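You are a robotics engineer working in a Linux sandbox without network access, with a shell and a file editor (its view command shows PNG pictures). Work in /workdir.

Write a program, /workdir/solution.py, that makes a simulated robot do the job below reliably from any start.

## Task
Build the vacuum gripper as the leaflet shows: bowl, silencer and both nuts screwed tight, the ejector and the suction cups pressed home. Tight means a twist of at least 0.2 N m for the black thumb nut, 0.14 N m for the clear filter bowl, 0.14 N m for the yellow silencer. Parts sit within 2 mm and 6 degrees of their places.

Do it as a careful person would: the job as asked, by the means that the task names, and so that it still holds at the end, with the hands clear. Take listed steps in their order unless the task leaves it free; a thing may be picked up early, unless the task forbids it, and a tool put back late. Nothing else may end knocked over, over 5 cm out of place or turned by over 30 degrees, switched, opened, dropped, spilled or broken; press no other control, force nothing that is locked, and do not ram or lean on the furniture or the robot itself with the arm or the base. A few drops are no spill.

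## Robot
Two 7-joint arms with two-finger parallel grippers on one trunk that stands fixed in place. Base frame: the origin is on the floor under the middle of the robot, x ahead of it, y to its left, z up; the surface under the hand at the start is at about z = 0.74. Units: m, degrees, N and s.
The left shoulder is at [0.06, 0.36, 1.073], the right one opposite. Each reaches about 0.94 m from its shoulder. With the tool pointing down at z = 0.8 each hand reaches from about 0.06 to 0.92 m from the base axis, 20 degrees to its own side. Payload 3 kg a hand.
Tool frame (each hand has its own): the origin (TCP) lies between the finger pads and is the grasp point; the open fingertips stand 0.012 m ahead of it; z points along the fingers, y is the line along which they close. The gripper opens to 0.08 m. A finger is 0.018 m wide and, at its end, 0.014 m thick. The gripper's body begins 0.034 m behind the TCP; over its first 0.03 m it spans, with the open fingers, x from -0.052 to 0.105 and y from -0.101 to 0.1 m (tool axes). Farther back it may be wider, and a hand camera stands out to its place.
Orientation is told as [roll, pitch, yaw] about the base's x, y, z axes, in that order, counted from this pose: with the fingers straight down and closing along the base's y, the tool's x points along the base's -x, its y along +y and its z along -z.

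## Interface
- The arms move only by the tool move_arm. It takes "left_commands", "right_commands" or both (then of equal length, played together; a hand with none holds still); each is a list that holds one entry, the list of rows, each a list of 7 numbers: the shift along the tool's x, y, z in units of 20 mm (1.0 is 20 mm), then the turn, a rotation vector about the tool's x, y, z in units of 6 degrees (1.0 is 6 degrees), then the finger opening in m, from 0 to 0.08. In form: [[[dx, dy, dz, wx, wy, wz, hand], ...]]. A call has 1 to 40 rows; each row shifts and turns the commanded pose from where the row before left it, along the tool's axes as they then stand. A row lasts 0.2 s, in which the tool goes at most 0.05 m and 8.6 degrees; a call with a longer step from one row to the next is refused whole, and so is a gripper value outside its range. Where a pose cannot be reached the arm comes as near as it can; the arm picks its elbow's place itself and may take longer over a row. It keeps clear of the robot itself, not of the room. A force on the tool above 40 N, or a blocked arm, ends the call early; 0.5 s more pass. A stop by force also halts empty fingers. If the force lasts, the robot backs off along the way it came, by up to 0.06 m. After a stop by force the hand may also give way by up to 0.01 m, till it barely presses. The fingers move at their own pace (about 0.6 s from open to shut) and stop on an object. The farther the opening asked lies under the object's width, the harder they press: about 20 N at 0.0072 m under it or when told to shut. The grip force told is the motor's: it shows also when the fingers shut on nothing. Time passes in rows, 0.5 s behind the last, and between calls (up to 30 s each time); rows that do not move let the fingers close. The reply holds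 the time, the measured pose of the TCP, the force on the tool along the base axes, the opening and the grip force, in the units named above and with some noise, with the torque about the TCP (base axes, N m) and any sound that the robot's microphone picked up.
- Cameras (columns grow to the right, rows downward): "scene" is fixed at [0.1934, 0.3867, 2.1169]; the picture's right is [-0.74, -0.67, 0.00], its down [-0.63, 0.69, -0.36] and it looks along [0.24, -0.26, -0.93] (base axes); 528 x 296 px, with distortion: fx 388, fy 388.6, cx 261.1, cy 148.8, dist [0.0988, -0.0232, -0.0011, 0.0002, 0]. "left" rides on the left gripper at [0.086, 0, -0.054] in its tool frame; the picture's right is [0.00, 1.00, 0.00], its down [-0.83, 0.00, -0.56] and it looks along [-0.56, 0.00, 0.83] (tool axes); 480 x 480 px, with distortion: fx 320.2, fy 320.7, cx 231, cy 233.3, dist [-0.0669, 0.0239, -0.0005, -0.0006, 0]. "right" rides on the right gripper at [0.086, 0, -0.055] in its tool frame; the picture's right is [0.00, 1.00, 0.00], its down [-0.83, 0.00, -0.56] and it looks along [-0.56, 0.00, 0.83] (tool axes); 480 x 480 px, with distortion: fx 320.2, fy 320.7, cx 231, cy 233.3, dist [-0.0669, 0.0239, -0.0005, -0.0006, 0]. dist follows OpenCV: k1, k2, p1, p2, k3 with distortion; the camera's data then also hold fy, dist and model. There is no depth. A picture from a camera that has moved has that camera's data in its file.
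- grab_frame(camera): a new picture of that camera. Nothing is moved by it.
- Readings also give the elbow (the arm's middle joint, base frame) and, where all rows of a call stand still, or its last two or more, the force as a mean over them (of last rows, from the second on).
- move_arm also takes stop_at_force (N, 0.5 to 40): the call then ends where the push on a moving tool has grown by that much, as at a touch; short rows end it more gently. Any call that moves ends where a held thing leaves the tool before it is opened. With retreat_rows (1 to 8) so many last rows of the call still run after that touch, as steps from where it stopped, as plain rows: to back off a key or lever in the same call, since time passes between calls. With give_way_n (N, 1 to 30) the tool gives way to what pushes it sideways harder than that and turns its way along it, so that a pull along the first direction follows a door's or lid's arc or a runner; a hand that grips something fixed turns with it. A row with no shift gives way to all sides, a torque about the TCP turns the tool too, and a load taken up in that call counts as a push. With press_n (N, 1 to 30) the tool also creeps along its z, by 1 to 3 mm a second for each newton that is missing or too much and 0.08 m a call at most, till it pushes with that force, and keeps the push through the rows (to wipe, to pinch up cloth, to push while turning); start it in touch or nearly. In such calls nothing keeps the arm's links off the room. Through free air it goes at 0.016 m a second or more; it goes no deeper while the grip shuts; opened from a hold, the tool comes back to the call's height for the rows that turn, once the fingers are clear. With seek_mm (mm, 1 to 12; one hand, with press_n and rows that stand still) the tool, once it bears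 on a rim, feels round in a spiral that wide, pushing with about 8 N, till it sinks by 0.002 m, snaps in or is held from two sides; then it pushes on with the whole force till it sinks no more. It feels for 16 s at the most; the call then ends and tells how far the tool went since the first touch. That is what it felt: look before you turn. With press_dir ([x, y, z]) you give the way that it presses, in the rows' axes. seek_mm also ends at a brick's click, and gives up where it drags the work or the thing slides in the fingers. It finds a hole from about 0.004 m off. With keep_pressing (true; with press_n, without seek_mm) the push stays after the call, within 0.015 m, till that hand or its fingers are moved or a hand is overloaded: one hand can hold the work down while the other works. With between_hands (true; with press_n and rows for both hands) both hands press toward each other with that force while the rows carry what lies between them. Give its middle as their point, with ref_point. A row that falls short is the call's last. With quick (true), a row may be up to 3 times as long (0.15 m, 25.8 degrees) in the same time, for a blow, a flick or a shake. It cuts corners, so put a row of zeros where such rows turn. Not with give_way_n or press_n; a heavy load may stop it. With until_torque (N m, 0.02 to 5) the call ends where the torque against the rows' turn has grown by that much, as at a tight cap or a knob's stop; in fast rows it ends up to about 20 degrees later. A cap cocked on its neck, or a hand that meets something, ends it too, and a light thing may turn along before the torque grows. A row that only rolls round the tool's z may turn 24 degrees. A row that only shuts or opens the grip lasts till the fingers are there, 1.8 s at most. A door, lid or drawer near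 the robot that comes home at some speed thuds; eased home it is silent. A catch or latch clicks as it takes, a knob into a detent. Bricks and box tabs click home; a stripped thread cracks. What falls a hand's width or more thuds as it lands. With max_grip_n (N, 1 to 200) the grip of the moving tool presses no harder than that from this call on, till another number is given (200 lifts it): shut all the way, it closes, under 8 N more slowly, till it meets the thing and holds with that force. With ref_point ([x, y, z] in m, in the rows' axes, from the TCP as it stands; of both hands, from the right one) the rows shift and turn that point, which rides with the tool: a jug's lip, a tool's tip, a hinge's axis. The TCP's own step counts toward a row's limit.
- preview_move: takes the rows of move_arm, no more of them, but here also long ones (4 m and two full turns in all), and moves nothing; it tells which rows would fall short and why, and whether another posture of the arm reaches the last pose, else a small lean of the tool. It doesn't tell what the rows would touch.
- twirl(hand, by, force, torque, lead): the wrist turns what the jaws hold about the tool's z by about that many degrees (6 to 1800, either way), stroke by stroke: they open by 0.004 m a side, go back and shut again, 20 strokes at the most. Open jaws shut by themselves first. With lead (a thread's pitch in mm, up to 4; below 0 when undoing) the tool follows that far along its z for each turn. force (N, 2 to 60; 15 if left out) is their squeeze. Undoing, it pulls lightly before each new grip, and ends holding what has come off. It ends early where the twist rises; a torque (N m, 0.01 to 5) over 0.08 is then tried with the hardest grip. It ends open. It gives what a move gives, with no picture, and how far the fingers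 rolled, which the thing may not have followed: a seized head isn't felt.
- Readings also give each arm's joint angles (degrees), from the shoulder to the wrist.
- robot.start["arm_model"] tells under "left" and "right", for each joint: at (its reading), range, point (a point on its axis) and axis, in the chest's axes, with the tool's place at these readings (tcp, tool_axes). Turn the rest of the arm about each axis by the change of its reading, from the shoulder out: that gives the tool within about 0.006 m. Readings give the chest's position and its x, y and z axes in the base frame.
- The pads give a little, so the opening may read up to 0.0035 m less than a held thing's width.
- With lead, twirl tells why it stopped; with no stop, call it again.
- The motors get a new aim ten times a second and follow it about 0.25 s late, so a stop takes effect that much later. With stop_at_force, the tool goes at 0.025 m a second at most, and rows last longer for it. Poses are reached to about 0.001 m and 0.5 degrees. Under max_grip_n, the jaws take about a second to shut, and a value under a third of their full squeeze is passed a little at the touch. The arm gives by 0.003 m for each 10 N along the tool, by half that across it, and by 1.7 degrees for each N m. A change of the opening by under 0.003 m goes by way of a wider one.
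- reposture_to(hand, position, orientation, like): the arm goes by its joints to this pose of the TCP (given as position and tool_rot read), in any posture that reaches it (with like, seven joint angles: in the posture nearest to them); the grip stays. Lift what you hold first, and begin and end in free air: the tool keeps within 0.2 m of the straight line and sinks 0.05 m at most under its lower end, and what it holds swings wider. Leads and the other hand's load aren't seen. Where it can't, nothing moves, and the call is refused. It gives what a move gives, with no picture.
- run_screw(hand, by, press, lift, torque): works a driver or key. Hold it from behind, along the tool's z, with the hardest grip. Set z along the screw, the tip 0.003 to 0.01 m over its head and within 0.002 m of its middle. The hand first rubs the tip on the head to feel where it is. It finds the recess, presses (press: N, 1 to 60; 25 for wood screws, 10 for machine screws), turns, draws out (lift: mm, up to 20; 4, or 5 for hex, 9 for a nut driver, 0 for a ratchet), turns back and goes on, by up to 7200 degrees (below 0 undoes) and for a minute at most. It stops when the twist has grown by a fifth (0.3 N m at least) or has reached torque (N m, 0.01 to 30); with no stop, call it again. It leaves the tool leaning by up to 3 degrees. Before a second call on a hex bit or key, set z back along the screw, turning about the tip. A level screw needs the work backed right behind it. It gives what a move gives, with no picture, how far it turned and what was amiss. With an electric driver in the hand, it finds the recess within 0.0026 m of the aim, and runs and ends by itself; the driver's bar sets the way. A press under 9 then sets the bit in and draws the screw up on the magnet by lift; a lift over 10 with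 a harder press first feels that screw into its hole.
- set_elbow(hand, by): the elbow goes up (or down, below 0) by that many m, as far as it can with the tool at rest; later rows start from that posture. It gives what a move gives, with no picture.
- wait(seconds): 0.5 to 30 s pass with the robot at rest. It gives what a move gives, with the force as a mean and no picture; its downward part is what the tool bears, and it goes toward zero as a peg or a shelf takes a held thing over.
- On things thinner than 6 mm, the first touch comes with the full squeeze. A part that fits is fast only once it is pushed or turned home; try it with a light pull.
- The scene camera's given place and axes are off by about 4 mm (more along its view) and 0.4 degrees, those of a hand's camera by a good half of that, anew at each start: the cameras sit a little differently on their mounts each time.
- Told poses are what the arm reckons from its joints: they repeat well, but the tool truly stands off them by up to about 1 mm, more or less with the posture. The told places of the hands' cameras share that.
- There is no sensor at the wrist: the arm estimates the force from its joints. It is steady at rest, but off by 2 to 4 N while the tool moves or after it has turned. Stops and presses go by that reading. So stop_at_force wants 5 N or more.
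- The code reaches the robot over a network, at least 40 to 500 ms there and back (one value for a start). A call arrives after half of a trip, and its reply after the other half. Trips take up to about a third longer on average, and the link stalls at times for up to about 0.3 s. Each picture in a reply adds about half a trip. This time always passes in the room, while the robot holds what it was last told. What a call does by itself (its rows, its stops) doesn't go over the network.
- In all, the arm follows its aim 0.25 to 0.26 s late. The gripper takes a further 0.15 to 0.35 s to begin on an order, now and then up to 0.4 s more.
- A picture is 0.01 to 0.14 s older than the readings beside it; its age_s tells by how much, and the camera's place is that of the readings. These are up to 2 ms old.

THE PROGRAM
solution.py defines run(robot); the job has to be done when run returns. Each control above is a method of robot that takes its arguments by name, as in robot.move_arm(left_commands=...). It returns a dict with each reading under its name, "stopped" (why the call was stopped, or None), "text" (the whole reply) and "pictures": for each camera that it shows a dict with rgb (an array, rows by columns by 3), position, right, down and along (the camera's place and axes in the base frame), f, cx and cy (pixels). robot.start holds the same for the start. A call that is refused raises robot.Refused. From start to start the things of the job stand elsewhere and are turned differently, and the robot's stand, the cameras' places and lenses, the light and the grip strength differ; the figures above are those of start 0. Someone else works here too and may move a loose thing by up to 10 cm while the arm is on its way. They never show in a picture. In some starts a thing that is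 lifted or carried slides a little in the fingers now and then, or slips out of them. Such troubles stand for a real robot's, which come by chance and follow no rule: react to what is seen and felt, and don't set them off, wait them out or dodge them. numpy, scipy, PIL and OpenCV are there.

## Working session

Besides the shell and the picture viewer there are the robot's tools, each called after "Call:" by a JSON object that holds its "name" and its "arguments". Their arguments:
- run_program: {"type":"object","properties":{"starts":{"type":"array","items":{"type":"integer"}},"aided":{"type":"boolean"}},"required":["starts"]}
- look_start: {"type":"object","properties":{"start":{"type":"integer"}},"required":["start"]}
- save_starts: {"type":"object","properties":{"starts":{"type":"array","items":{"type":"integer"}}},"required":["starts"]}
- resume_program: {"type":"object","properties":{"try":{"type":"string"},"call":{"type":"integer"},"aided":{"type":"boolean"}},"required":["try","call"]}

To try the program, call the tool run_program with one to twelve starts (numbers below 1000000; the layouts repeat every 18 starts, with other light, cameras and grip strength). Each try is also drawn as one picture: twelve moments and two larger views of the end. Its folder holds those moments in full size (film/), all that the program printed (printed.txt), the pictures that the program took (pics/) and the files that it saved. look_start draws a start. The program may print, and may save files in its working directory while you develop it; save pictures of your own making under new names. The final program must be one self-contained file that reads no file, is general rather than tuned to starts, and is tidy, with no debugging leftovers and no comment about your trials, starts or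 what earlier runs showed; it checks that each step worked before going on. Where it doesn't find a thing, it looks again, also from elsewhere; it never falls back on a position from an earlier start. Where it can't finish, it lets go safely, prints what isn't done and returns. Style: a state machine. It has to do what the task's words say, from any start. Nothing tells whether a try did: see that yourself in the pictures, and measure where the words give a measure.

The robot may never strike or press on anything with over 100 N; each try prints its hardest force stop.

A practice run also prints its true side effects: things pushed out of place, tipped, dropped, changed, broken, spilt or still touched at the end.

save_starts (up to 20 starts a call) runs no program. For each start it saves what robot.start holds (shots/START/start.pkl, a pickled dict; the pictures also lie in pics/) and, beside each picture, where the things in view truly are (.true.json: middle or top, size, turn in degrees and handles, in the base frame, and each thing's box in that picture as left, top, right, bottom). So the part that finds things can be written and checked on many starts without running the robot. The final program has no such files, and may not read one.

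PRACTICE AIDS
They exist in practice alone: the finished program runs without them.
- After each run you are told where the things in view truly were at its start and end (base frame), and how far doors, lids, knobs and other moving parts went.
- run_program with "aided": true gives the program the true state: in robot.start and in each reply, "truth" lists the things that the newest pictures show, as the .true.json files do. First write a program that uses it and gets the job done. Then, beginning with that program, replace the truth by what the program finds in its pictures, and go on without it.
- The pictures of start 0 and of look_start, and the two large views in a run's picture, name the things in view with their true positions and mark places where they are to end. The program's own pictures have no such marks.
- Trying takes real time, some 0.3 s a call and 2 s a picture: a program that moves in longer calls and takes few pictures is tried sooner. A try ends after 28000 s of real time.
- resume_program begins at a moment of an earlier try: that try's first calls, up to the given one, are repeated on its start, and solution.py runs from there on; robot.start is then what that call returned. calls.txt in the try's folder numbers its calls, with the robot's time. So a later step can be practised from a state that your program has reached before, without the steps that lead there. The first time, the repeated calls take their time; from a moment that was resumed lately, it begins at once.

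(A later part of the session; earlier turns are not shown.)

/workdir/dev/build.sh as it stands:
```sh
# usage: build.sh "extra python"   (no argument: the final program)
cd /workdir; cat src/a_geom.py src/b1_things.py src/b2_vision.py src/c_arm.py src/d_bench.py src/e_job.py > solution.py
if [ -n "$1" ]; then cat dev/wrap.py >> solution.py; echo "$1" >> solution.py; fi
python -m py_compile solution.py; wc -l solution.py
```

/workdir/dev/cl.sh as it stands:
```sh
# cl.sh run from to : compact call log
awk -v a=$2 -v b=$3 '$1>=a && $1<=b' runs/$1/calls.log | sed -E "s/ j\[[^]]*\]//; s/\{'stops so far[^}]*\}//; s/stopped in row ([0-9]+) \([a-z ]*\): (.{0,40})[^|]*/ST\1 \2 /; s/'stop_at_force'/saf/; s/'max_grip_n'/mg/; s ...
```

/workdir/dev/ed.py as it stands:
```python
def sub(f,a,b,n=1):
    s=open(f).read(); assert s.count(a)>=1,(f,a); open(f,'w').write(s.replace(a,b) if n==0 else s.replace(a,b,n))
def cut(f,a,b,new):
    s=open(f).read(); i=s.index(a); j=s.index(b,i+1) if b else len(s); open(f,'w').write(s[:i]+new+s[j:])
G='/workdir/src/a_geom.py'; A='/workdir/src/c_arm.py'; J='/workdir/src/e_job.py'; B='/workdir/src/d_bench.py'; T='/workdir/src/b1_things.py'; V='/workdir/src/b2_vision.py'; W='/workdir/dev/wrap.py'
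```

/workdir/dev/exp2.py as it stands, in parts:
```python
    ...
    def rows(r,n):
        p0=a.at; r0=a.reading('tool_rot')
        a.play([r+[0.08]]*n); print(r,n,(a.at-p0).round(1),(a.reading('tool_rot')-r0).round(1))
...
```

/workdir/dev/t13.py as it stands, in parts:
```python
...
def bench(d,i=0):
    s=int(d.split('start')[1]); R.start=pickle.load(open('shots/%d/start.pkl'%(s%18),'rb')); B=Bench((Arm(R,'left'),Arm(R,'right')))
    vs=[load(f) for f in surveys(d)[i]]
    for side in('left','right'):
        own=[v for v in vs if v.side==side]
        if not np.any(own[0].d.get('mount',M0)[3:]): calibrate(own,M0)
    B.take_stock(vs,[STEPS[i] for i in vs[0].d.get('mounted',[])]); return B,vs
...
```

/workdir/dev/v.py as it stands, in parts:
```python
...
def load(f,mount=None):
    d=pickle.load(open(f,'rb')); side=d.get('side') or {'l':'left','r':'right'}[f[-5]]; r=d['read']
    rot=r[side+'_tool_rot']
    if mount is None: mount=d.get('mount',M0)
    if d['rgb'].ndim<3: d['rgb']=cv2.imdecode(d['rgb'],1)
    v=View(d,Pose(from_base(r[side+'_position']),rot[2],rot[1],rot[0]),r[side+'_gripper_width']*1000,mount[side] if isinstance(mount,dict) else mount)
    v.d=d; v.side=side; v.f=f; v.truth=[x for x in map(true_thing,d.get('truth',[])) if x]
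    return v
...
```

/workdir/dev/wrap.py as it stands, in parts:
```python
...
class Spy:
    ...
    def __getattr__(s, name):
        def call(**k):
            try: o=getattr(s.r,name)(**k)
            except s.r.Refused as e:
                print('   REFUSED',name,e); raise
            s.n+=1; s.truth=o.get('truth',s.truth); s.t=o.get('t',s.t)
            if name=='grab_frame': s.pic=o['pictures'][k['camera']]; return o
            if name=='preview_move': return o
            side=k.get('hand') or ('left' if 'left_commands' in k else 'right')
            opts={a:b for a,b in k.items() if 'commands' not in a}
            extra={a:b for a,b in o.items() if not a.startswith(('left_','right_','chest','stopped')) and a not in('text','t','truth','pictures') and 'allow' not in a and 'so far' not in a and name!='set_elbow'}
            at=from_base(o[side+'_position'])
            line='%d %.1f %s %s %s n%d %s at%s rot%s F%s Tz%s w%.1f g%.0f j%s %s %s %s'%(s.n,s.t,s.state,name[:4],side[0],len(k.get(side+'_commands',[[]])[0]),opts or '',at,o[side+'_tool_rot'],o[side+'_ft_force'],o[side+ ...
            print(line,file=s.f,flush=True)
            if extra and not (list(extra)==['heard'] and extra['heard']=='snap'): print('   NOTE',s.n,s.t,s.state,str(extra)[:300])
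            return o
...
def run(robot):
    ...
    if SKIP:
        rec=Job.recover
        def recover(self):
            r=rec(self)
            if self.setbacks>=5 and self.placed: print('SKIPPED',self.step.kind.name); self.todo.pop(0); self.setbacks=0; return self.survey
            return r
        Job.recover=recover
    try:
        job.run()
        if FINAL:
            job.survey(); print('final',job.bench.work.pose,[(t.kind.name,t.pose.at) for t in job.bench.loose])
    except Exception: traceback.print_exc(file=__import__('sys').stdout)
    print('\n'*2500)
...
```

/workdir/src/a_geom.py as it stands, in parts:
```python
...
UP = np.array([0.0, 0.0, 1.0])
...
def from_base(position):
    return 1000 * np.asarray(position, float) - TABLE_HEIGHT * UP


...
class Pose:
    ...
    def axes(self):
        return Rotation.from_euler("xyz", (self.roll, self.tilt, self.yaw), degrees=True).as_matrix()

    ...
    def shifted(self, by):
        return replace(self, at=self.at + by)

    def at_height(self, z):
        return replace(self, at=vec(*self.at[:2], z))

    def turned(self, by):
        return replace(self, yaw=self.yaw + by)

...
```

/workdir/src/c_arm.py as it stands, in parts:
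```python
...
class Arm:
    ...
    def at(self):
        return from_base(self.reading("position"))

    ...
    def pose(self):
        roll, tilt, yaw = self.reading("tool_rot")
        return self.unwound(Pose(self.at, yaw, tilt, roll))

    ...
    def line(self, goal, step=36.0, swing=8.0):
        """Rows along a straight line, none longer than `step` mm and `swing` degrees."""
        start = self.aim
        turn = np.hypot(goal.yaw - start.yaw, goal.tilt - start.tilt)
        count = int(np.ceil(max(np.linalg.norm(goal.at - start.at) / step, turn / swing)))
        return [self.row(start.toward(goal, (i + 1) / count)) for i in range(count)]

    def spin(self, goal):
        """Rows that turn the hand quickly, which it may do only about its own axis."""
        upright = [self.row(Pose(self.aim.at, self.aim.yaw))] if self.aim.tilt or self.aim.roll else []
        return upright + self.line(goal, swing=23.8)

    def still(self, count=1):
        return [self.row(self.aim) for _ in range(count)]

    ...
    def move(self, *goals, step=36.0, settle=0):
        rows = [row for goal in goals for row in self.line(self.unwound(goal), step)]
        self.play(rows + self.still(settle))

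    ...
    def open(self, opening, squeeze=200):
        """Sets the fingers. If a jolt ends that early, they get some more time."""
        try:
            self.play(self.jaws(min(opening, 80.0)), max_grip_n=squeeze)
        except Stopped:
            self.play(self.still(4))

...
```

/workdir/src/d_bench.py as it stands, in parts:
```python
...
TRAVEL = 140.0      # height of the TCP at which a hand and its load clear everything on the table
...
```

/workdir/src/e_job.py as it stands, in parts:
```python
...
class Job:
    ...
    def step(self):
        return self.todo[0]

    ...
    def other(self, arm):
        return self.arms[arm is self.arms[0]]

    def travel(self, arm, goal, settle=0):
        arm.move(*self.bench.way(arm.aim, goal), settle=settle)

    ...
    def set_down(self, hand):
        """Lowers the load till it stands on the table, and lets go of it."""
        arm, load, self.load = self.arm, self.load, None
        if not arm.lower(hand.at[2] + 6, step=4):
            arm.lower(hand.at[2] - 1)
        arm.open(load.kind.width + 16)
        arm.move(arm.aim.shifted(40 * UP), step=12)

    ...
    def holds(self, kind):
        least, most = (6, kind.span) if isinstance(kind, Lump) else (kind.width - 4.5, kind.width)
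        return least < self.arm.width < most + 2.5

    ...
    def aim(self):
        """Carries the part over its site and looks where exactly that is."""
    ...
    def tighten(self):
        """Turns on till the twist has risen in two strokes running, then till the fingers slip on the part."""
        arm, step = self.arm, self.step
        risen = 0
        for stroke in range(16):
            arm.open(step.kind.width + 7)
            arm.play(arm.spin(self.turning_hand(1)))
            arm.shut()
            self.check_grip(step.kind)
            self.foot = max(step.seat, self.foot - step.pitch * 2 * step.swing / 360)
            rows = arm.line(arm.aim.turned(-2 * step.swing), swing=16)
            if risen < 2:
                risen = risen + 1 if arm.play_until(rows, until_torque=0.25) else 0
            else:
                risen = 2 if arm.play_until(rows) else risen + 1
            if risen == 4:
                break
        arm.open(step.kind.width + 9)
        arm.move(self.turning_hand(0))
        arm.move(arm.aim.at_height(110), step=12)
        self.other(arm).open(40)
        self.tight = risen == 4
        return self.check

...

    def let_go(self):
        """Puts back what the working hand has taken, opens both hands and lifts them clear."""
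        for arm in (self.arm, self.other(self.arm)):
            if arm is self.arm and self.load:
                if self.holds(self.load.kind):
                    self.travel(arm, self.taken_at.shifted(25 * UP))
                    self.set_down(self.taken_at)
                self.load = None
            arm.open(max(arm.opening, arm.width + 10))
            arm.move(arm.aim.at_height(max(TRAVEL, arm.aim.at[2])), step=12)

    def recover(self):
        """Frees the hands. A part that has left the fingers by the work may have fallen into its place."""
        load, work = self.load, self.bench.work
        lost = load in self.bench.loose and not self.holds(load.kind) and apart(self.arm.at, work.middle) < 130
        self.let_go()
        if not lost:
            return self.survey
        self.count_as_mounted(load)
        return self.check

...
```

View /workdir/runs/030_start114/film.png

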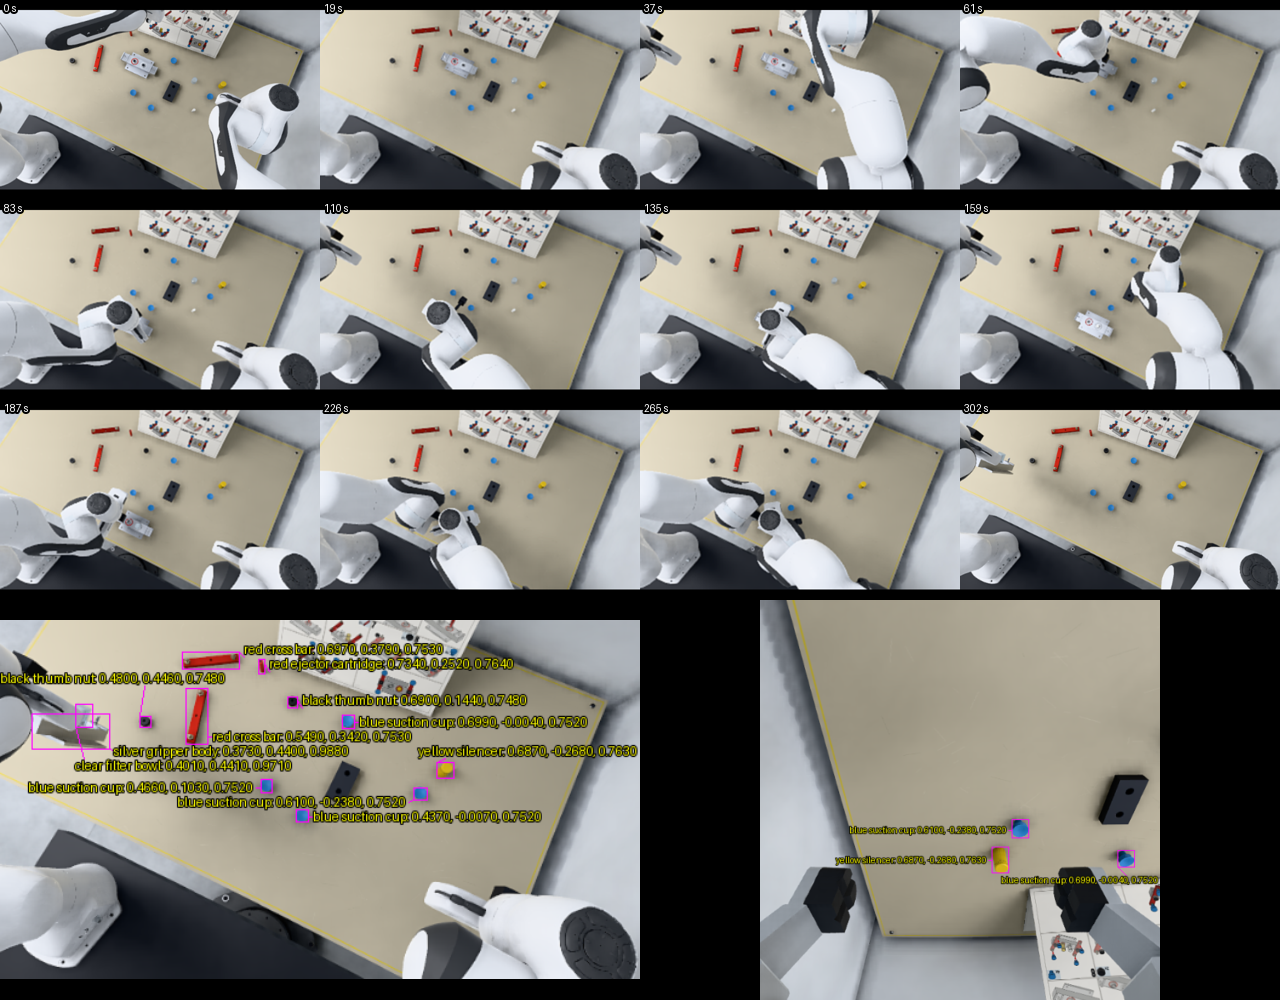

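```bash
cd /workdir; grep -l "steps farther" runs/*/printed.txt; diff <(sed -n '/^# -* arms/,/^# -* planning/p' runs/025_start84/solution.py) <(sed -n '/^# -* arms/,/^# -* planning/p' solution.py); diff <(sed -n '/def steady/,/def check(/p' runs/025_start84/solution.py) <(sed -n '/def steady/,/def check(/p' solution.py); cat dev/c2.sh; grep tighten runs/025_start84/calls.log | head -30 | cut -c1-230
```

```text
runs/025_start84/printed.txt
runs/030_start108/printed.txt
runs/030_start109/printed.txt
runs/030_start114/printed.txt
runs/030_start115/printed.txt
115a116,120
>     def spin(self, goal):
>         """Rows that turn the hand quickly, which it may do only about its own axis."""
>         upright = [self.row(Pose(self.aim.at, self.aim.yaw))] if self.aim.tilt or self.aim.roll else []
>         return upright + self.line(goal, swing=23.8)
> 
158,159c163,168
<     def open(self, opening):
<         self.play(self.jaws(min(opening, 80.0)), max_grip_n=200)
---
>     def open(self, opening, squeeze=200):
>         """Sets the fingers. If a jolt ends that early, they get some more time."""
>         try:
>             self.play(self.jaws(min(opening, 80.0)), max_grip_n=squeeze)
>         except Stopped:
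>             self.play(self.still(4))
161,162c170,171
<     def shut(self, squeeze=SQUEEZE):
<         self.play(self.jaws(0), max_grip_n=squeeze)
---
>     def shut(self):
>         self.open(0, SQUEEZE)
172a182
> 
19c19
<                         lambda hand: crowding(2 + room_for_hand(hand, 40, points)))
---
>                         lambda hand: crowding(room_for_hand(hand, 40, points), 0, 10))
39c39
<             rows += arm.jaws(step.kind.width + 7) + arm.line(self.turning_hand(1), swing=23.8)
---
>             rows += arm.jaws(step.kind.width + 7) + arm.spin(self.turning_hand(1))
41c41
<             rows += arm.line(self.turning_hand(-1).shifted(-UP * (1.5 if stroke < 3 else 0.3)), swing=23.8)
---
>             rows += arm.spin(self.turning_hand(-1).shifted(-UP * (1.5 if stroke < 3 else 0.3)))
44,45c44,46
<                 arm.play(rows, max_grip_n=200)
<                 self.check_grip(step.kind)
---
>                 with suppress(Stopped):
>                     arm.play(rows, max_grip_n=200)
>                     self.check_grip(step.kind)
55c56
<             arm.play(arm.line(self.turning_hand(1), swing=23.8))
---
>             arm.play(arm.spin(self.turning_hand(1)))
sh dev/cl.sh $1 $2 $3 260 | sed -E 's/ body\[/ b[/; s/tighten/ti/; s/until_torque/ut/; s/, /,/g; s/ foot/ f/; s/ tilt /^/; s/\{saf: 8\}/S/; s/\{mg: ([0-9]+)\}/g\1/; s/changed by as much//; s/^([0-9]+) [0-9.]+/\1/; s/\[ /[/g; s/ \]/]/g; s/\. / /g; s/\.\]/]/g; s/ Tz[-0-9.]+//'
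116 259.9 tighten move l n1 {'max_grip_n': 200} at[336.1  15.9  67.5] rot[-0.2, 0.0, -137.7] F[-1.1, 1.0, -0.6] Tz0.17 w33.3 g0 j[ 17  17  28 146 -25  19 -67]   | part-tcp[  0.9   0.1 -18.5] foot 31 yaw -131 tilt 0 body[337.  -8.]
117 261.4 tighten move l n4  at[336.6  16.3  67.2] rot[-0.2, 0.0, -42.9] F[0.6, -0.3, -1.1] Tz-0.13 w33.3 g0 j[ 37  15  12 147 -10  17  15]   | part-tcp[  0.4  -0.3 -18.2] foot 31 yaw -131 tilt 0 body[337.  -8.] -90
118 263.1 tighten move l n1 {'max_grip_n': 30} at[336.4  16.1  67.3] rot[-0.2, 0.0, -43.8] F[2.8, 0.2, -0.3] Tz0.02 w25.5 g24 j[ 36  15  12 147 -10  17  14]   | part-tcp[  0.6  -0.1 -18.3] foot 31 yaw -131 tilt 0 body[337.  -8.] -
119 265.7 tighten move l n6 {'until_torque': 0.25} at[335.8  15.9  66.9] rot[-0.2, 0.1, -137.6] F[-2.6, 1.1, 0.2] Tz-0.06 w25.5 g24 j[ 17  17  29 146 -26  19 -66]   | part-tcp[  0.2   0.1 -18.9] foot 30 yaw 135 tilt 0 body[337.  -
120 267.0 tighten move l n1 {'max_grip_n': 200} at[335.8  15.9  66.9] rot[-0.2, 0.1, -137.5] F[-2.6, 0.7, 0.4] Tz0.06 w32.5 g0 j[ 17  17  29 146 -26  19 -66]   | part-tcp[  0.2   0.1 -18.9] foot 30 yaw 135 tilt 0 body[337.  -8.] -
121 268.4 tighten move l n4  at[336.3  15.7  66.7] rot[-0.2, 0.0, -43.2] F[-1.1, 1.2, -0.5] Tz0.12 w32.5 g0 j[ 36  15  12 147 -10  17  15]   | part-tcp[ -0.3   0.3 -18.7] foot 30 yaw 135 tilt 0 body[337.  -8.] -90
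122 270.6 tighten move l n1 {'max_grip_n': 30} at[336.3  15.7  66.7] rot[-0.1, 0.0, -43.4] F[-0.2, 0.3, -0.7] Tz0.12 w25.5 g26 j[ 36  15  12 147 -11  17  15]   | part-tcp[ -0.3   0.3 -18.7] foot 30 yaw 135 tilt 0 body[337.  -8.] -
123 272.2 tighten move l n6 {'until_torque': 0.25} at[335.5  15.8  66.6] rot[-0.3, 0.1, -92.2] F[-3.5, 0.2, 1.4] Tz0.03 w25.5 g25 j[ 25  16  21 147 -19  18 -27]  stopped in row 5 (left hand): the torque grew by the amount asked; t
124 273.8 tighten move l n1 {'max_grip_n': 200} at[336.5  16.3  66.5] rot[-0.3, 0.1, -91.6] F[-2.4, -0.4, 1.7] Tz-0.1 w33.3 g0 j[ 25  16  21 147 -19  18 -26]   | part-tcp[ -0.5  -1.3 -18.5] foot 30 yaw 100 tilt 0 body[336.  -9.] -
125 275.0 tighten move l n3  at[337.7  16.4  66.5] rot[0.0, -0.3, -42.5] F[-0.9, 0.3, 0.4] Tz-0.03 w33.3 g0 j[ 36  15  12 147 -11  17  17]   | part-tcp[ -1.7  -1.4 -18.5] foot 30 yaw 100 tilt 0 body[336.  -9.] -90
126 277.2 tighten move l n1 {'max_grip_n': 30} at[337.7  15.8  65.9] rot[0.0, -0.3, -42.6] F[0.0, -0.7, -0.6] Tz-0.09 w25.5 g25 j[ 36  15  12 147 -11  16  17]   | part-tcp[ -0.7   0.2 -17.9] foot 30 yaw 99 tilt 0 body[337.  -8.] -
127 278.2 tighten move l n6 {'until_torque': 0.25} at[338.6  16.1  65.7] rot[0.0, 0.1, -49.0] F[-1.4, -1.0, -0.2] Tz0.04 w25.5 g25 j[ 34  16  14 147 -12  17  11]  stopped in row 2 (left hand): the torque grew by the amount asked; 
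128 279.8 tighten move l n1 {'max_grip_n': 200} at[338.6  16.1  65.7] rot[0.0, 0.1, -49.1] F[-0.5, 0.0, 0.4] Tz-0.1 w32.5 g0 j[ 34  16  14 147 -12  17  11]   | part-tcp[  0.4  -0.1 -17.7] foot 30 yaw 98 tilt 0 body[338.  -8.] -92
129 280.6 tighten move l n1  at[337.4  15.7  65.6] rot[0.0, 0.1, -43.2] F[-0.9, 0.0, 0.9] Tz0.03 w32.5 g0 j[ 35  15  13 147 -11  17  16]   | part-tcp[  1.6   0.3 -17.6] foot 30 yaw 98 tilt 0 body[338.  -8.] -92
130 282.8 tighten move l n1 {'max_grip_n': 30} at[337.8  15.7  65.9] rot[0.0, 0.1, -43.3] F[1.6, 1.9, 0.2] Tz0.01 w25.5 g25 j[ 35  15  13 147 -11  17  16]   | part-tcp[  0.2  -0.7 -17.9] foot 30 yaw 98 tilt 0 body[337.  -9.] -91
131 284.7 tighten move l n6  at[338.2  15.1  66.6] rot[0.1, 0.1, -137.4] F[0.0, -1.0, 2.6] Tz0.53 w25.8 g25 j[ 15  18  30 146 -28  19 -65]   | part-tcp[  1.8   0.9 -18.6] foot 30 yaw 91 tilt 0 body[339.  -8.] -93
132 285.9 tighten move l n1 {'max_grip_n': 200} at[337.3  16.1  65.6] rot[0.1, 0.1, -137.4] F[-2.5, 0.0, 1.7] Tz0.08 w32.5 g0 j[ 16  18  29 146 -28  19 -65]   | part-tcp[  2.7  -0.1 -17.6] foot 30 yaw 91 tilt 0 body[339.  -8.] -92
133 287.4 tighten move l n4  at[337.9  16.   65.3] rot[0.2, -0.2, -43.1] F[0.2, 0.8, 0.4] Tz0.03 w32.5 g0 j[ 36  15  12 147 -12  17  17]   | part-tcp[  2.1   0.  -17.3] foot 30 yaw 91 tilt 0 body[339.  -8.] -92
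134 288.7 tighten move l n1 {'max_grip_n': 30} at[337.9  16.3  65.4] rot[0.2, -0.2, -43.2] F[1.2, 3.7, 1.9] Tz0.12 w25.5 g27 j[ 35  15  12 147 -12  17  17]   | part-tcp[  1.1  -1.3 -17.4] foot 30 yaw 92 tilt 0 body[338.  -9.] -92
135 290.5 tighten move l n6  at[338.1  15.   66.3] rot[0.2, 0.0, -137.1] F[-1.0, 0.2, 2.9] Tz0.31 w25.8 g24 j[ 15  18  30 146 -28  19 -65]   | part-tcp[  1.9   1.  -18.3] foot 30 yaw 91 tilt 0 body[339.  -8.] -92
136 292.1 tighten move l n1 {'max_grip_n': 200} at[337.8  15.7  66.1] rot[0.2, -0.1, -137.2] F[-2.6, 1.0, 1.4] Tz0.29 w34.5 g0 j[ 15  18  30 146 -28  19 -65]   | part-tcp[  2.2   0.3 -18.1] foot 30 yaw 92 tilt 0 body[339.  -8.] -9
137 294.0 tighten move l n6  at[337.6  16.3  65. ] rot[0.1, -0.3, -90.4] F[-1.6, -0.8, 0.8] Tz0.16 w34.5 g0 j[ 24  17  22 147 -20  17 -24]   | part-tcp[  2.4  -0.3 -17. ] foot 30 yaw 92 tilt 0 body[339.  -8.] -92
138 295.4 tighten move l n4  at[337.3  16.  110. ] rot[0.1, -0.3, -90.6] F[-1.0, 0.5, 0.3] Tz-0.01 w34.5 g0 j[ 20   8  29 148 -10  23 -32]   | part-tcp[  2.7   0.  -62. ] foot 30 yaw 92 tilt 0 body[339.  -8.] -92
139 296.9 tighten move r n1 {'max_grip_n': 200} at[336.  -89.1  50. ] rot[0.0, -29.7, 90.8] F[-0.4, 0.5, 0.3] Tz0.03 w40.3 g0 j[   5   18   38  149  109   11 -158]   | part-tcp[  4.  105.1  -2. ] foot 30 yaw 92 tilt 0 body[339.  -
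208 448.0 tighten move r n1 {'max_grip_n': 200} at[335.7 -31.4  73.2] rot[0.2, -0.1, 41.4] F[-0.2, 0.5, -0.4] Tz-0.06 w33.3 g0 j[ 40  12   8 150  -5  16  12]   | part-tcp[ -0.7  -0.6 -19.2] foot 31 yaw 107 tilt 0 body[336.  -8.] -
209 449.4 tighten move r n4  at[335.8 -31.1  73.4] rot[-0.1, -0.3, 135.6] F[-0.7, -0.4, -1.2] Tz-0.02 w33.3 g0 j[ 23  14  23 149 -17  17 -73]   | part-tcp[ -0.8  -0.9 -19.4] foot 31 yaw 107 tilt 0 body[336.  -8.] -93
210 451.5 tighten move r n1 {'max_grip_n': 30} at[335.4 -31.3  73.4] rot[0.0, -0.2, 135.4] F[0.2, -0.3, -1.0] Tz-0.12 w25.2 g25 j[ 23  14  23 149 -17  17 -72]   | part-tcp[ -0.4  -0.7 -19.4] foot 31 yaw 106 tilt 0 body[337.  -8.] 
211 454.2 tighten move r n6 {'until_torque': 0.25} at[335.5 -31.5  73. ] rot[0.0, 0.0, 41.4] F[-0.4, -1.1, 0.9] Tz0.1 w25.2 g25 j[ 41  12   7 150  -5  17  12]   | part-tcp[ -0.5  -0.5 -19. ] foot 31 yaw 12 tilt 0 body[337.  -8.] -
212 455.6 tighten move r n1 {'max_grip_n': 200} at[335.5 -31.5  73. ] rot[0.0, 0.0, 41.5] F[-0.4, -0.7, 1.5] Tz0.13 w33.3 g0 j[ 41  12   7 150  -5  17  12]   | part-tcp[ -0.5  -0.5 -19. ] foot 31 yaw 12 tilt 0 body[337.  -8.] -93
213 457.1 tighten move r n4  at[335.5 -31.   72.8] rot[0.2, -0.3, 135.9] F[0.5, -0.2, 0.1] Tz0.05 w33.3 g0 j[ 21  14  24 149 -18  18 -72]   | part-tcp[ -0.5  -1.  -18.8] foot 31 yaw 12 tilt 0 body[337.  -8.] -93
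```

```bash
cd /workdir; grep -n -B3 -A4 "steps farther" runs/025_start84/printed.txt | cut -c1-250; for s in 108 109 115; do cat runs/030_start$s/printed.txt; done; sed -n 100,126p runs/030_start114/calls.txt | tr '\n' ';'
```

```text
80-        spot body L0.78 z-1.2 err [-0.2  0.3] 0
81- 301  659.3 steady     nut      l foot 45.8 w23.8 cpu0.3 | part-tcp[ 0.7 -1.  -6.3] foot 46 yaw -45 tilt 0 body[337.  -7.] -93
82- 314  719.7 run_down   nut      l foot 40.6 w23.8 cpu0.3 | part-tcp[ 1.1 -0.2 -6. ] foot 41 yaw -164 tilt 0 body[337.  -6.] -93
83:   REFUSED move_arm row 1 steps farther than a row can; nothing moved
84- 320  742.0 tighten    nut      l foot 40 w31.9 cpu0.1 | part-tcp[ 0.8 -0.4 -6.2] foot 40 yaw -63 tilt 0 body[337.  -6.] -93
85:Setback in tighten: row 1 steps farther than a row can; nothing moved
86- 333  749.0 recover    nut      l foot 40 w41.8 cpu0.0 | part-tcp[  1.6  -0.6 -92.1] foot 40 yaw -63 tilt 0 body[337.  -6.] -94
87- 337  801.3 survey     nut      l foot 40 w79.8 cpu4.0 | part-tcp[ -27.8 -370.3 -281.9] foot 40 yaw -63 tilt 0 body[337.  -6.] -94
88-        spot body L0.80 z-1.3 err [0.1 0.2] 0
89-The thumb nut is not home yet
--
92-        spot body L0.80 z-1.3 err [0.1 0.3] 0
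93- 372  844.4 steady     nut      l foot 39.8 w24.4 cpu0.3 | part-tcp[-0.2 -2.1 -6.8] foot 40 yaw -62 tilt 0 body[336.  -6.] -93
94- 385  844.4 run_down   nut      l foot 39.8 w24.4 cpu0.0 | part-tcp[-0.2 -2.1 -6.8] foot 40 yaw -62 tilt 0 body[336.  -6.] -93
95:   REFUSED move_arm row 1 steps farther than a row can; nothing moved
96- 385  851.9 tighten    nut      l foot 40 w31.9 cpu0.0 | part-tcp[ 1.  -2.2 -6.8] foot 40 yaw -67 tilt 0 body[337.  -7.] -93
97:Setback in tighten: row 1 steps farther than a row can; nothing moved
98- 390  859.1 recover    nut      l foot 40 w41.8 cpu0.0 | part-tcp[  1.6  -2.1 -92.5] foot 40 yaw -67 tilt 0 body[337.  -7.] -93
99- 394  910.2 survey     nut      l foot 40 w79.8 cpu4.2 | part-tcp[ -27.8 -370.9 -281.7] foot 40 yaw -67 tilt 0 body[337.  -7.] -93
100-        spot body L0.80 z-1.5 err [-0.2  0.9] 0
101-The thumb nut is not home yet
Setback in tighten: row 2 steps farther than a row can; nothing moved
The thumb nut is not home yet
Setback in tighten: row 2 steps farther than a row can; nothing moved
The thumb nut is not home yet
Setback in fetch: the suction cup is not in the fingers
The vacuum gripper is built.
Setback in place_body: stopped in row 8 (left hand): the held thing left the tool; the commanded pose is now the measured one
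Setback in tighten: row 2 steps farther than a row can; nothing moved
The thumb nut is not home yet
The vacuum gripper is built.
Setback in tighten: row 2 steps farther than a row can; nothing moved
The thumb nut is not home yet
The thumb nut is not home yet
The thumb nut is not home yet
The vacuum gripper is built.
100 202.4 s move_arm;101 203.7 s move_arm;102 214.4 s move_arm;103 225.7 s move_arm;104 237.9 s move_arm;105 242.0 s move_arm;106 243.3 s move_arm;107 244.8 s move_arm;108 246.1 s move_arm;109 248.0 s move_arm;110 249.6 s move_arm;111 251.2 s move_arm;112 252.4 s move_arm;113 254.8 s move_arm;114 256.1 s move_arm;115 257.6 s move_arm;116 259.0 s move_arm;117 259.9 s move_arm;118 261.2 s move_arm;119 262.5 s move_arm;120 263.8 s move_arm;121 264.9 s move_arm;122 266.4 s move_arm;123 267.9 s move_arm;124 269.8 s move_arm;125 271.1 s move_arm;126 272.1 s move_arm;
```

```bash
cd /workdir; awk '($1>=326 && $1<=334)||($1>=386&&$1<=391)' runs/025_start84/calls.log | cut -c1-240; cat > solution.py <<'E'
import numpy as np
def run(robot):
    def t(name,*rows):
        try:
            r=robot.move_arm(left_commands=[[[*np.array(x[:3])/20,*np.array(x[3:])/6,0.08] for x in rows]]); print(name,'ok',r['left_tool_rot'])
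            robot.move_arm(left_commands=[[[*-np.array(x[:3])/60,*-np.array(x[3:])/18,0.08] for x in rows[::-1] for _ in range(3)]])
        except robot.Refused as e: print(name,'REF',e)
    for s in (0.5,0.9,1.1,1.5,2.1,3.1,5.1,10):
        t('x%g'%s,(s,0,0,0,0,20))
    for s in (0.9,1.1,2.1,5.1): t('z%g'%s,(0,0,s,0,0,20))
    for a in (0.1,0.3,0.6,1.1,2.1): t('tilt%g'%a,(0,0,0,a,0,20))
    for a in (23.8,23.9,24,24.2): t('turn%g'%a,(0,0,0,0,0,a))
E
```

```text
326 730.1 tighten move l n5  at[341.   70.5  54.8] rot[0.2, 0.4, -33.7] F[-0.4, 1.3, 0.1] Tz0.13 w31.9 g0 j[ 33  14   9 153 -11  12  20]   | part-tcp[ 0.  -0.5 -6.8] foot 40 yaw 77 tilt 0 body[337.  -6.] -93
327 732.3 tighten move l n1 {'max_grip_n': 30} at[340.9  70.1  54.9] rot[0.3, 0.3, -34.6] F[-0.1, 1.4, -0.8] Tz0.03 w24.1 g25 j[ 33  14   9 153 -11  12  19]   | part-tcp[ 0.1 -0.1 -6.9] foot 40 yaw 76 tilt 0 body[337.  -6.] -93
328 734.6 tighten move l n8 {'until_torque': 0.25} at[341.3  70.   54.6] rot[-0.1, 0.1, -152.7] F[-2.4, -2.4, 1.9] Tz0.18 w24.1 g25 j[  9  16  29 152 -33  15 -82]   | part-tcp[ 0.7  0.  -6.6] foot 40 yaw -42 tilt 0 body[337.  -6.] -94
329 735.8 tighten move l n1 {'max_grip_n': 200} at[341.4  71.   54.7] rot[-0.5, 0.1, -152.6] F[-3.3, -1.0, 3.1] Tz0.13 w31.0 g0 j[  9  16  29 152 -33  15 -82]   | part-tcp[ 0.6 -1.  -6.7] foot 40 yaw -42 tilt 0 body[337.  -6.] -94
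330 737.5 tighten move l n5  at[341.   70.4  54.3] rot[0.0, 0.0, -33.7] F[-0.5, -0.8, 1.0] Tz-0.13 w31.0 g0 j[ 35  14   8 154 -10  12  19]   | part-tcp[ 1.  -0.4 -6.3] foot 40 yaw -42 tilt 0 body[337.  -6.] -94
331 739.7 tighten move l n1 {'max_grip_n': 30} at[341.3  70.5  54.3] rot[0.3, 0.3, -34.5] F[-0.7, 0.1, 0.7] Tz-0.06 w24.1 g25 j[ 35  14   8 153 -10  12  19]   | part-tcp[ 0.7 -0.5 -6.3] foot 40 yaw -42 tilt 0 body[337.  -6.] -94
332 740.8 tighten move l n8 {'until_torque': 0.25} at[341.2  70.4  54.2] rot[0.2, 0.4, -47.9] F[-1.3, 0.5, 1.3] Tz0.11 w23.8 g24 j[ 31  14  11 153 -13  12   7]  stopped in row 3 (left hand): the torque grew by the amount asked; the commande
333 742.0 tighten move l n1 {'max_grip_n': 200} at[341.2  70.4  54.2] rot[0.2, 0.4, -47.9] F[-0.4, -0.1, 0.5] Tz0.07 w31.9 g0 j[ 31  14  11 153 -13  12   7]   | part-tcp[ 0.8 -0.4 -6.2] foot 40 yaw -63 tilt 0 body[337.  -6.] -93
334 743.5 recover move l n1 {'max_grip_n': 200} at[341.2  70.4  54.2] rot[0.2, 0.4, -47.9] F[-0.6, 0.0, 0.5] Tz0.02 w41.8 g0 j[ 31  14  11 153 -13  12   7]   | part-tcp[ 0.8 -0.4 -6.2] foot 40 yaw -63 tilt 0 body[337.  -6.] -93
386 845.9 tighten move l n1 {'max_grip_n': 200} at[340.2  72.1  54.8] rot[0.0, 0.0, -93.7] F[0.6, 0.3, -0.2] Tz-0.39 w31.3 g0 j[ 25  14  16 154 -18  12 -34]   | part-tcp[-0.2 -2.1 -6.8] foot 40 yaw -62 tilt 0 body[336.  -6.] -93
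387 847.2 tighten move l n3  at[340.4  72.5  54.8] rot[0.3, -0.2, -34.4] F[1.5, 2.1, -0.9] Tz-0.27 w31.3 g0 j[ 39  13   5 154  -7  11  16]   | part-tcp[-0.4 -2.5 -6.8] foot 40 yaw -62 tilt 0 body[336.  -6.] -93
388 849.4 tighten move l n1 {'max_grip_n': 30} at[340.1  71.3  54.9] rot[0.0, -0.1, -34.7] F[1.8, 0.4, -1.8] Tz-0.22 w24.4 g25 j[ 38  13   5 154  -6  11  16]   | part-tcp[ 1.9 -1.3 -6.9] foot 40 yaw -63 tilt 0 body[337.  -6.] -94
389 850.6 tighten move l n8 {'until_torque': 0.25} at[340.   71.3  54.7] rot[0.0, 0.0, -51.7] F[-2.9, 0.6, 2.7] Tz-0.22 w23.8 g23 j[ 34  13   9 154 -10  12   1]  stopped in row 2 (left hand): the torque grew by the amount asked; the command
390 851.9 tighten move l n1 {'max_grip_n': 200} at[340.   71.2  54.8] rot[0.0, -0.1, -51.4] F[-1.2, 0.2, 1.1] Tz-0.04 w31.9 g0 j[ 34  13   8 154 -10  12   1]   | part-tcp[ 1.  -2.2 -6.8] foot 40 yaw -67 tilt 0 body[337.  -7.] -93
391 853.3 recover move l n1 {'max_grip_n': 200} at[340.   71.3  54.7] rot[0.0, -0.1, -51.4] F[-1.1, -0.3, 1.7] Tz-0.1 w41.8 g0 j[ 34  13   8 154 -10  12   1]   | part-tcp[ 1.  -2.3 -6.7] foot 40 yaw -67 tilt 0 body[337.  -7.] -93
```

Call:
{"name": "run_program", "arguments": {"starts": [0], "aided": true}}

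```text
start 0: the program ran to its end; ended at 31 s after 35 calls; force stops 0; side effects: none; picture: runs/031_start0/film.png
truly, at the start (base frame, m): silver gripper body middle [0.589, 0.185, 0.766], turned -89.0 degrees; red cross bar middle [0.542, 0.331, 0.753], turned 78.0 degrees; red cross bar middle [0.679, 0.443, 0.753], turned -176.0 degrees; white filter element middle [0.485, 0.147, 0.764], turned 67.0 degrees; black thumb nut middle [0.606, 0.461, 0.748], turned 112.0 degrees; blue suction cup middle [0.508, -0.289, 0.752], turned 179.0 degrees; blue suction cup middle [0.696, 0.26, 0.752], turned -85.0 degrees; blue suction cup middle [0.747, -0.082, 0.752], turned 41.0 degrees; blue suction cup middle [0.557, -0.127, 0.752], turned -106.0 degrees; red ejector cartridge middle [0.463, -0.108, 0.764], turned 88.0 degrees; clear filter bowl middle [0.503, -0.104, 0.758], turned -110.0 degrees; yellow silencer middle [0.69, -0.124, 0.763], turned -147.0 degrees; black cartridge stand middle [0.555, -0.01, 0.749], turned -90.0 degrees; leaflet middle [0.881, 0.168, 0.873], turned -92.0 degrees
truly, at the end (base frame, m): silver gripper body middle [0.589, 0.185, 0.766], turned -89.0 degrees; red cross bar middle [0.542, 0.331, 0.753], turned 78.0 degrees; red cross bar middle [0.679, 0.443, 0.753], turned -176.0 degrees; white filter element middle [0.485, 0.147, 0.764], turned 67.0 degrees; black thumb nut middle [0.606, 0.461, 0.748], turned 112.0 degrees; blue suction cup middle [0.508, -0.289, 0.752], turned 179.0 degrees; blue suction cup middle [0.696, 0.26, 0.752], turned -85.0 degrees; blue suction cup middle [0.747, -0.082, 0.752], turned 41.0 degrees; blue suction cup middle [0.557, -0.127, 0.752], turned -106.0 degrees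; red ejector cartridge middle [0.463, -0.108, 0.764], turned 88.0 degrees; clear filter bowl middle [0.503, -0.104, 0.758], turned -110.0 degrees; yellow silencer middle [0.69, -0.124, 0.763], turned -147.0 degrees; black cartridge stand middle [0.555, -0.01, 0.749], turned -90.0 degrees; leaflet middle [0.881, 0.168, 0.873], turned -92.0 degrees
x0.5 ok [0.1, 0.1, -19.8]
x0.9 ok [0.1, 0.1, -20.5]
x1.1 ok [0.1, 0.1, -20.3]
x1.5 ok [0.1, 0.1, -20.1]
x2.1 REF row 1 steps farther than a row can; nothing moved
x3.1 REF row 1 steps farther than a row can; nothing moved
x5.1 REF row 1 steps farther than a row can; nothing moved
x10 REF row 1 steps farther than a row can; nothing moved
z0.9 ok [0.1, 0.1, -20.3]
z1.1 ok [0.1, 0.1, -20.3]
z2.1 REF row 1 steps farther than a row can; nothing moved
z5.1 REF row 1 steps farther than a row can; nothing moved
tilt0.1 ok [0.1, 0.1, -20.2]
tilt0.3 ok [-0.2, 0.2, -20.3]
tilt0.6 ok [-0.4, 0.0, -20.0]
tilt1.1 ok [-0.9, -0.2, -20.1]
tilt2.1 ok [-2.0, -0.1, -20.2]
turn23.8 ok [0.0, 0.1, -23.9]
turn23.9 ok [0.0, 0.1, -24.3]
turn24 ok [0.0, 0.1, -24.4]
turn24.2 REF row 1 steps farther than a row can; nothing moved
```

```bash
cd /workdir; python - <<'E'
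exec(open('dev/ed.py').read())
cut(A,'    def spin(','    def still(','''    def spin(self, goal, swing=23.8):
        """Rows that turn the hand quickly, which it may do only while it hardly shifts."""
        return self.line(goal, step=1.6, swing=swing)

''')
sub(J,"rows = arm.line(arm.aim.turned(-2 * step.swing), swing=16)","rows = arm.spin(arm.aim.turned(-2 * step.swing), swing=16)")
cut(J,'    def let_go(','    def recover(','''    def let_go(self):
        """Puts back what the working hand has taken, opens both hands and draws them clear."""
        arm, holder = self.arm, self.other(self.arm)
        if self.load and self.holds(self.load.kind):
            self.travel(arm, self.taken_at.shifted(25 * UP))
            self.set_down(self.taken_at)
        self.load = None
        for either in self.arms:
            either.open(max(either.opening, either.width + 10))
        if holder.at[2] < TRAVEL:
            raised = holder.aim.shifted(30 * UP)
            holder.move(raised, raised.shifted(100 * raised.axes[:, 2]), step=12)
        arm.move(arm.aim.at_height(max(TRAVEL, arm.aim.at[2])), step=12)

''')
sub(W,"np.int32(o[side+'_joint angles']),extra","str(np.int32(o[side+'_joint angles']))+'e'+str(np.int32(from_base(o[side+'_elbow']))),extra")
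sub(W,"        job.run()\n","        job.run(); print('wall',job.bench.table.wall.pose.at)\n")
E
sh dev/build.sh "x=1"
```

```text
1651 solution.py
```

Call:
{"name": "run_program", "arguments": {"starts": [108,112,114,115], "aided": true}}

```text
start 108: the program ran to its end; ended at 1319 s after 616 calls; force stops 0; side effects: none; picture: runs/032_start108/film.png
truly, at the start (base frame, m): silver gripper body middle [0.589, 0.185, 0.766], turned -89.0 degrees; red cross bar middle [0.542, 0.331, 0.753], turned 78.0 degrees; red cross bar middle [0.679, 0.443, 0.753], turned -176.0 degrees; black thumb nut middle [0.606, 0.461, 0.748], turned 112.0 degrees; black thumb nut middle [0.354, 0.236, 0.748], turned -39.0 degrees; blue suction cup middle [0.508, -0.289, 0.752], turned 179.0 degrees; blue suction cup middle [0.696, 0.26, 0.752], turned -85.0 degrees; blue suction cup middle [0.747, -0.082, 0.752], turned 41.0 degrees; blue suction cup middle [0.557, -0.127, 0.752], turned -106.0 degrees; clear filter bowl middle [0.503, -0.104, 0.758], turned -110.0 degrees; yellow silencer middle [0.69, -0.124, 0.763], turned -147.0 degrees; leaflet middle [0.881, 0.168, 0.873], turned -92.0 degrees; black cartridge stand middle [0.555, -0.01, 0.749], turned -90.0 degrees
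truly, at the end (base frame, m): silver gripper body middle [0.421, 0.023, 0.766], turned -98.0 degrees; red cross bar middle [0.411, -0.053, 0.783], turned -98.0 degrees; red cross bar middle [0.432, 0.098, 0.783], turned 82.0 degrees; white filter element middle [0.424, 0.047, 0.776], turned 41.0 degrees; black thumb nut middle [0.41, -0.052, 0.788], turned 49.0 degrees; black thumb nut middle [0.432, 0.098, 0.788], turned -81.0 degrees; blue suction cup middle [0.375, 0.106, 0.799], turned 127.0 degrees; blue suction cup middle [0.354, -0.044, 0.799], turned -34.0 degrees; blue suction cup middle [0.468, -0.061, 0.799], turned 79.0 degrees; blue suction cup middle [0.49, 0.09, 0.799], turned -11.0 degrees; clear filter bowl middle [0.424, 0.047, 0.788], turned -58.0 degrees; yellow silencer middle [0.418, -0.001, 0.793], turned -125.0 degrees

start 112: the program ran to its end; ended at 1063 s after 557 calls; force stops 0; side effects: none; picture: runs/032_start112/film.png
truly, at the start (base frame, m): silver gripper body middle [0.412, 0.127, 0.766], turned 117.0 degrees; red cross bar middle [0.589, 0.103, 0.753], turned -85.0 degrees; red cross bar middle [0.675, 0.46, 0.753], turned -114.0 degrees; white filter element middle [0.74, 0.007, 0.764], turned 48.0 degrees; black thumb nut middle [0.593, 0.215, 0.748], turned 107.0 degrees; black thumb nut middle [0.765, 0.153, 0.748], turned 15.0 degrees; blue suction cup middle [0.584, 0.037, 0.752], turned 138.0 degrees; blue suction cup middle [0.736, -0.154, 0.752], turned 1.0 degrees; blue suction cup middle [0.505, -0.278, 0.752], turned -53.0 degrees; blue suction cup middle [0.636, 0.031, 0.752], turned -94.0 degrees; red ejector cartridge middle [0.676, -0.016, 0.764], turned -138.0 degrees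; clear filter bowl middle [0.633, 0.28, 0.758], turned -126.0 degrees; yellow silencer middle [0.595, -0.194, 0.763], turned -57.0 degrees; black cartridge stand middle [0.555, -0.06, 0.749], turned -90.0 degrees; leaflet middle [0.908, 0.146, 0.873], turned -92.0 degrees
truly, at the end (base frame, m): silver gripper body middle [0.419, 0.066, 0.766], turned 86.0 degrees; red cross bar middle [0.415, -0.01, 0.783], turned -93.0 degrees; red cross bar middle [0.424, 0.142, 0.783], turned -93.0 degrees; white filter element middle [0.418, 0.042, 0.776], turned 16.0 degrees; black thumb nut middle [0.414, -0.01, 0.788], turned 87.0 degrees; black thumb nut middle [0.424, 0.142, 0.788], turned -81.0 degrees; blue suction cup middle [0.472, -0.013, 0.799], turned 1.0 degrees; blue suction cup middle [0.357, -0.006, 0.799], turned -42.0 degrees; blue suction cup middle [0.482, 0.138, 0.799], turned -126.0 degrees; clear filter bowl middle [0.417, 0.042, 0.788], turned -159.0 degrees; yellow silencer middle [0.421, 0.09, 0.793], turned -18.0 degrees

start 114: the program ran to its end; ended at 1288 s after 604 calls; force stops 0; side effects: none; picture: runs/032_start114/film.png
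truly, at the start (base frame, m): silver gripper body middle [0.608, 0.141, 0.766], turned 91.0 degrees; red cross bar middle [0.549, 0.342, 0.753], turned -74.0 degrees; red cross bar middle [0.697, 0.379, 0.753], turned 33.0 degrees; white filter element middle [0.514, -0.194, 0.764], turned -9.0 degrees; black thumb nut middle [0.48, 0.446, 0.748], turned 178.0 degrees; black thumb nut middle [0.69, 0.144, 0.748], turned -26.0 degrees; blue suction cup middle [0.61, -0.238, 0.752], turned -162.0 degrees; blue suction cup middle [0.699, -0.004, 0.752], turned -120.0 degrees; blue suction cup middle [0.466, 0.103, 0.752], turned 162.0 degrees; blue suction cup middle [0.437, -0.007, 0.752], turned -157.0 degrees; red ejector cartridge middle [0.734, 0.252, 0.764], turned 115.0 degrees; clear filter bowl middle [0.651, -0.138, 0.758], turned -150.0 degrees; yellow silencer middle [0.687, -0.268, 0.763], turned 119.0 degrees; leaflet middle [0.884, 0.033, 0.873], turned -85.0 degrees; black cartridge stand middle [0.555, -0.06, 0.749], turned -90.0 degrees
truly, at the end (base frame, m): silver gripper body middle [0.319, 0.028, 0.766], turned 86.0 degrees; red cross bar middle [0.314, -0.048, 0.783], turned -94.0 degrees; red cross bar middle [0.324, 0.104, 0.783], turned 86.0 degrees; white filter element middle [0.318, 0.004, 0.776], turned 34.0 degrees; black thumb nut middle [0.315, -0.048, 0.788], turned -17.0 degrees; black thumb nut middle [0.324, 0.104, 0.788], turned -97.0 degrees; blue suction cup middle [0.382, 0.1, 0.799], turned -30.0 degrees; blue suction cup middle [0.266, 0.107, 0.799], turned 177.0 degrees; blue suction cup middle [0.257, -0.044, 0.799], turned -165.0 degrees; blue suction cup middle [0.372, -0.052, 0.799], turned -114.0 degrees; clear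 filter bowl middle [0.318, 0.004, 0.788], turned -126.0 degrees; yellow silencer middle [0.321, 0.052, 0.793], turned 160.0 degrees

start 115: the program ran to its end; ended at 1457 s after 735 calls; force stops 0; side effects: none; picture: runs/032_start115/film.png
truly, at the start (base frame, m): silver gripper body middle [0.635, 0.188, 0.766], turned -98.0 degrees; red cross bar middle [0.449, 0.382, 0.753], turned -101.0 degrees; red cross bar middle [0.745, 0.448, 0.753], turned 39.0 degrees; white filter element middle [0.535, 0.302, 0.764], turned 48.0 degrees; black thumb nut middle [0.618, 0.399, 0.748], turned 54.0 degrees; black thumb nut middle [0.552, 0.444, 0.748], turned -167.0 degrees; blue suction cup middle [0.525, 0.162, 0.752], turned -47.0 degrees; blue suction cup middle [0.813, 0.155, 0.752], turned -160.0 degrees; blue suction cup middle [0.799, -0.031, 0.752], turned 91.0 degrees; blue suction cup middle [0.628, -0.069, 0.752], turned -92.0 degrees; red ejector cartridge middle [0.716, 0.323, 0.764], turned 28.0 degrees; clear filter bowl middle [0.502, 0.258, 0.758], turned -44.0 degrees; yellow silencer middle [0.789, 0.213, 0.763], turned 73.0 degrees; black cartridge stand middle [0.605, -0.01, 0.749], turned -90.0 degrees
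truly, at the end (base frame, m): silver gripper body middle [0.474, 0.024, 0.766], turned -97.0 degrees; red cross bar middle [0.483, 0.099, 0.783], turned 83.0 degrees; red cross bar middle [0.465, -0.052, 0.783], turned -97.0 degrees; white filter element middle [0.477, 0.047, 0.776], turned -2.0 degrees; black thumb nut middle [0.465, -0.052, 0.788], turned 21.0 degrees; black thumb nut middle [0.483, 0.099, 0.788], turned 101.0 degrees; blue suction cup middle [0.425, 0.106, 0.799], turned -39.0 degrees; blue suction cup middle [0.407, -0.045, 0.799], turned -153.0 degrees; blue suction cup middle [0.522, -0.059, 0.799], turned 145.0 degrees; blue suction cup middle [0.54, 0.092, 0.799], turned -128.0 degrees; clear filter bowl middle [0.477, 0.047, 0.788], turned -82.0 degrees; yellow silencer middle [0.471, 0.0, 0.793], turned 21.0 degrees
```

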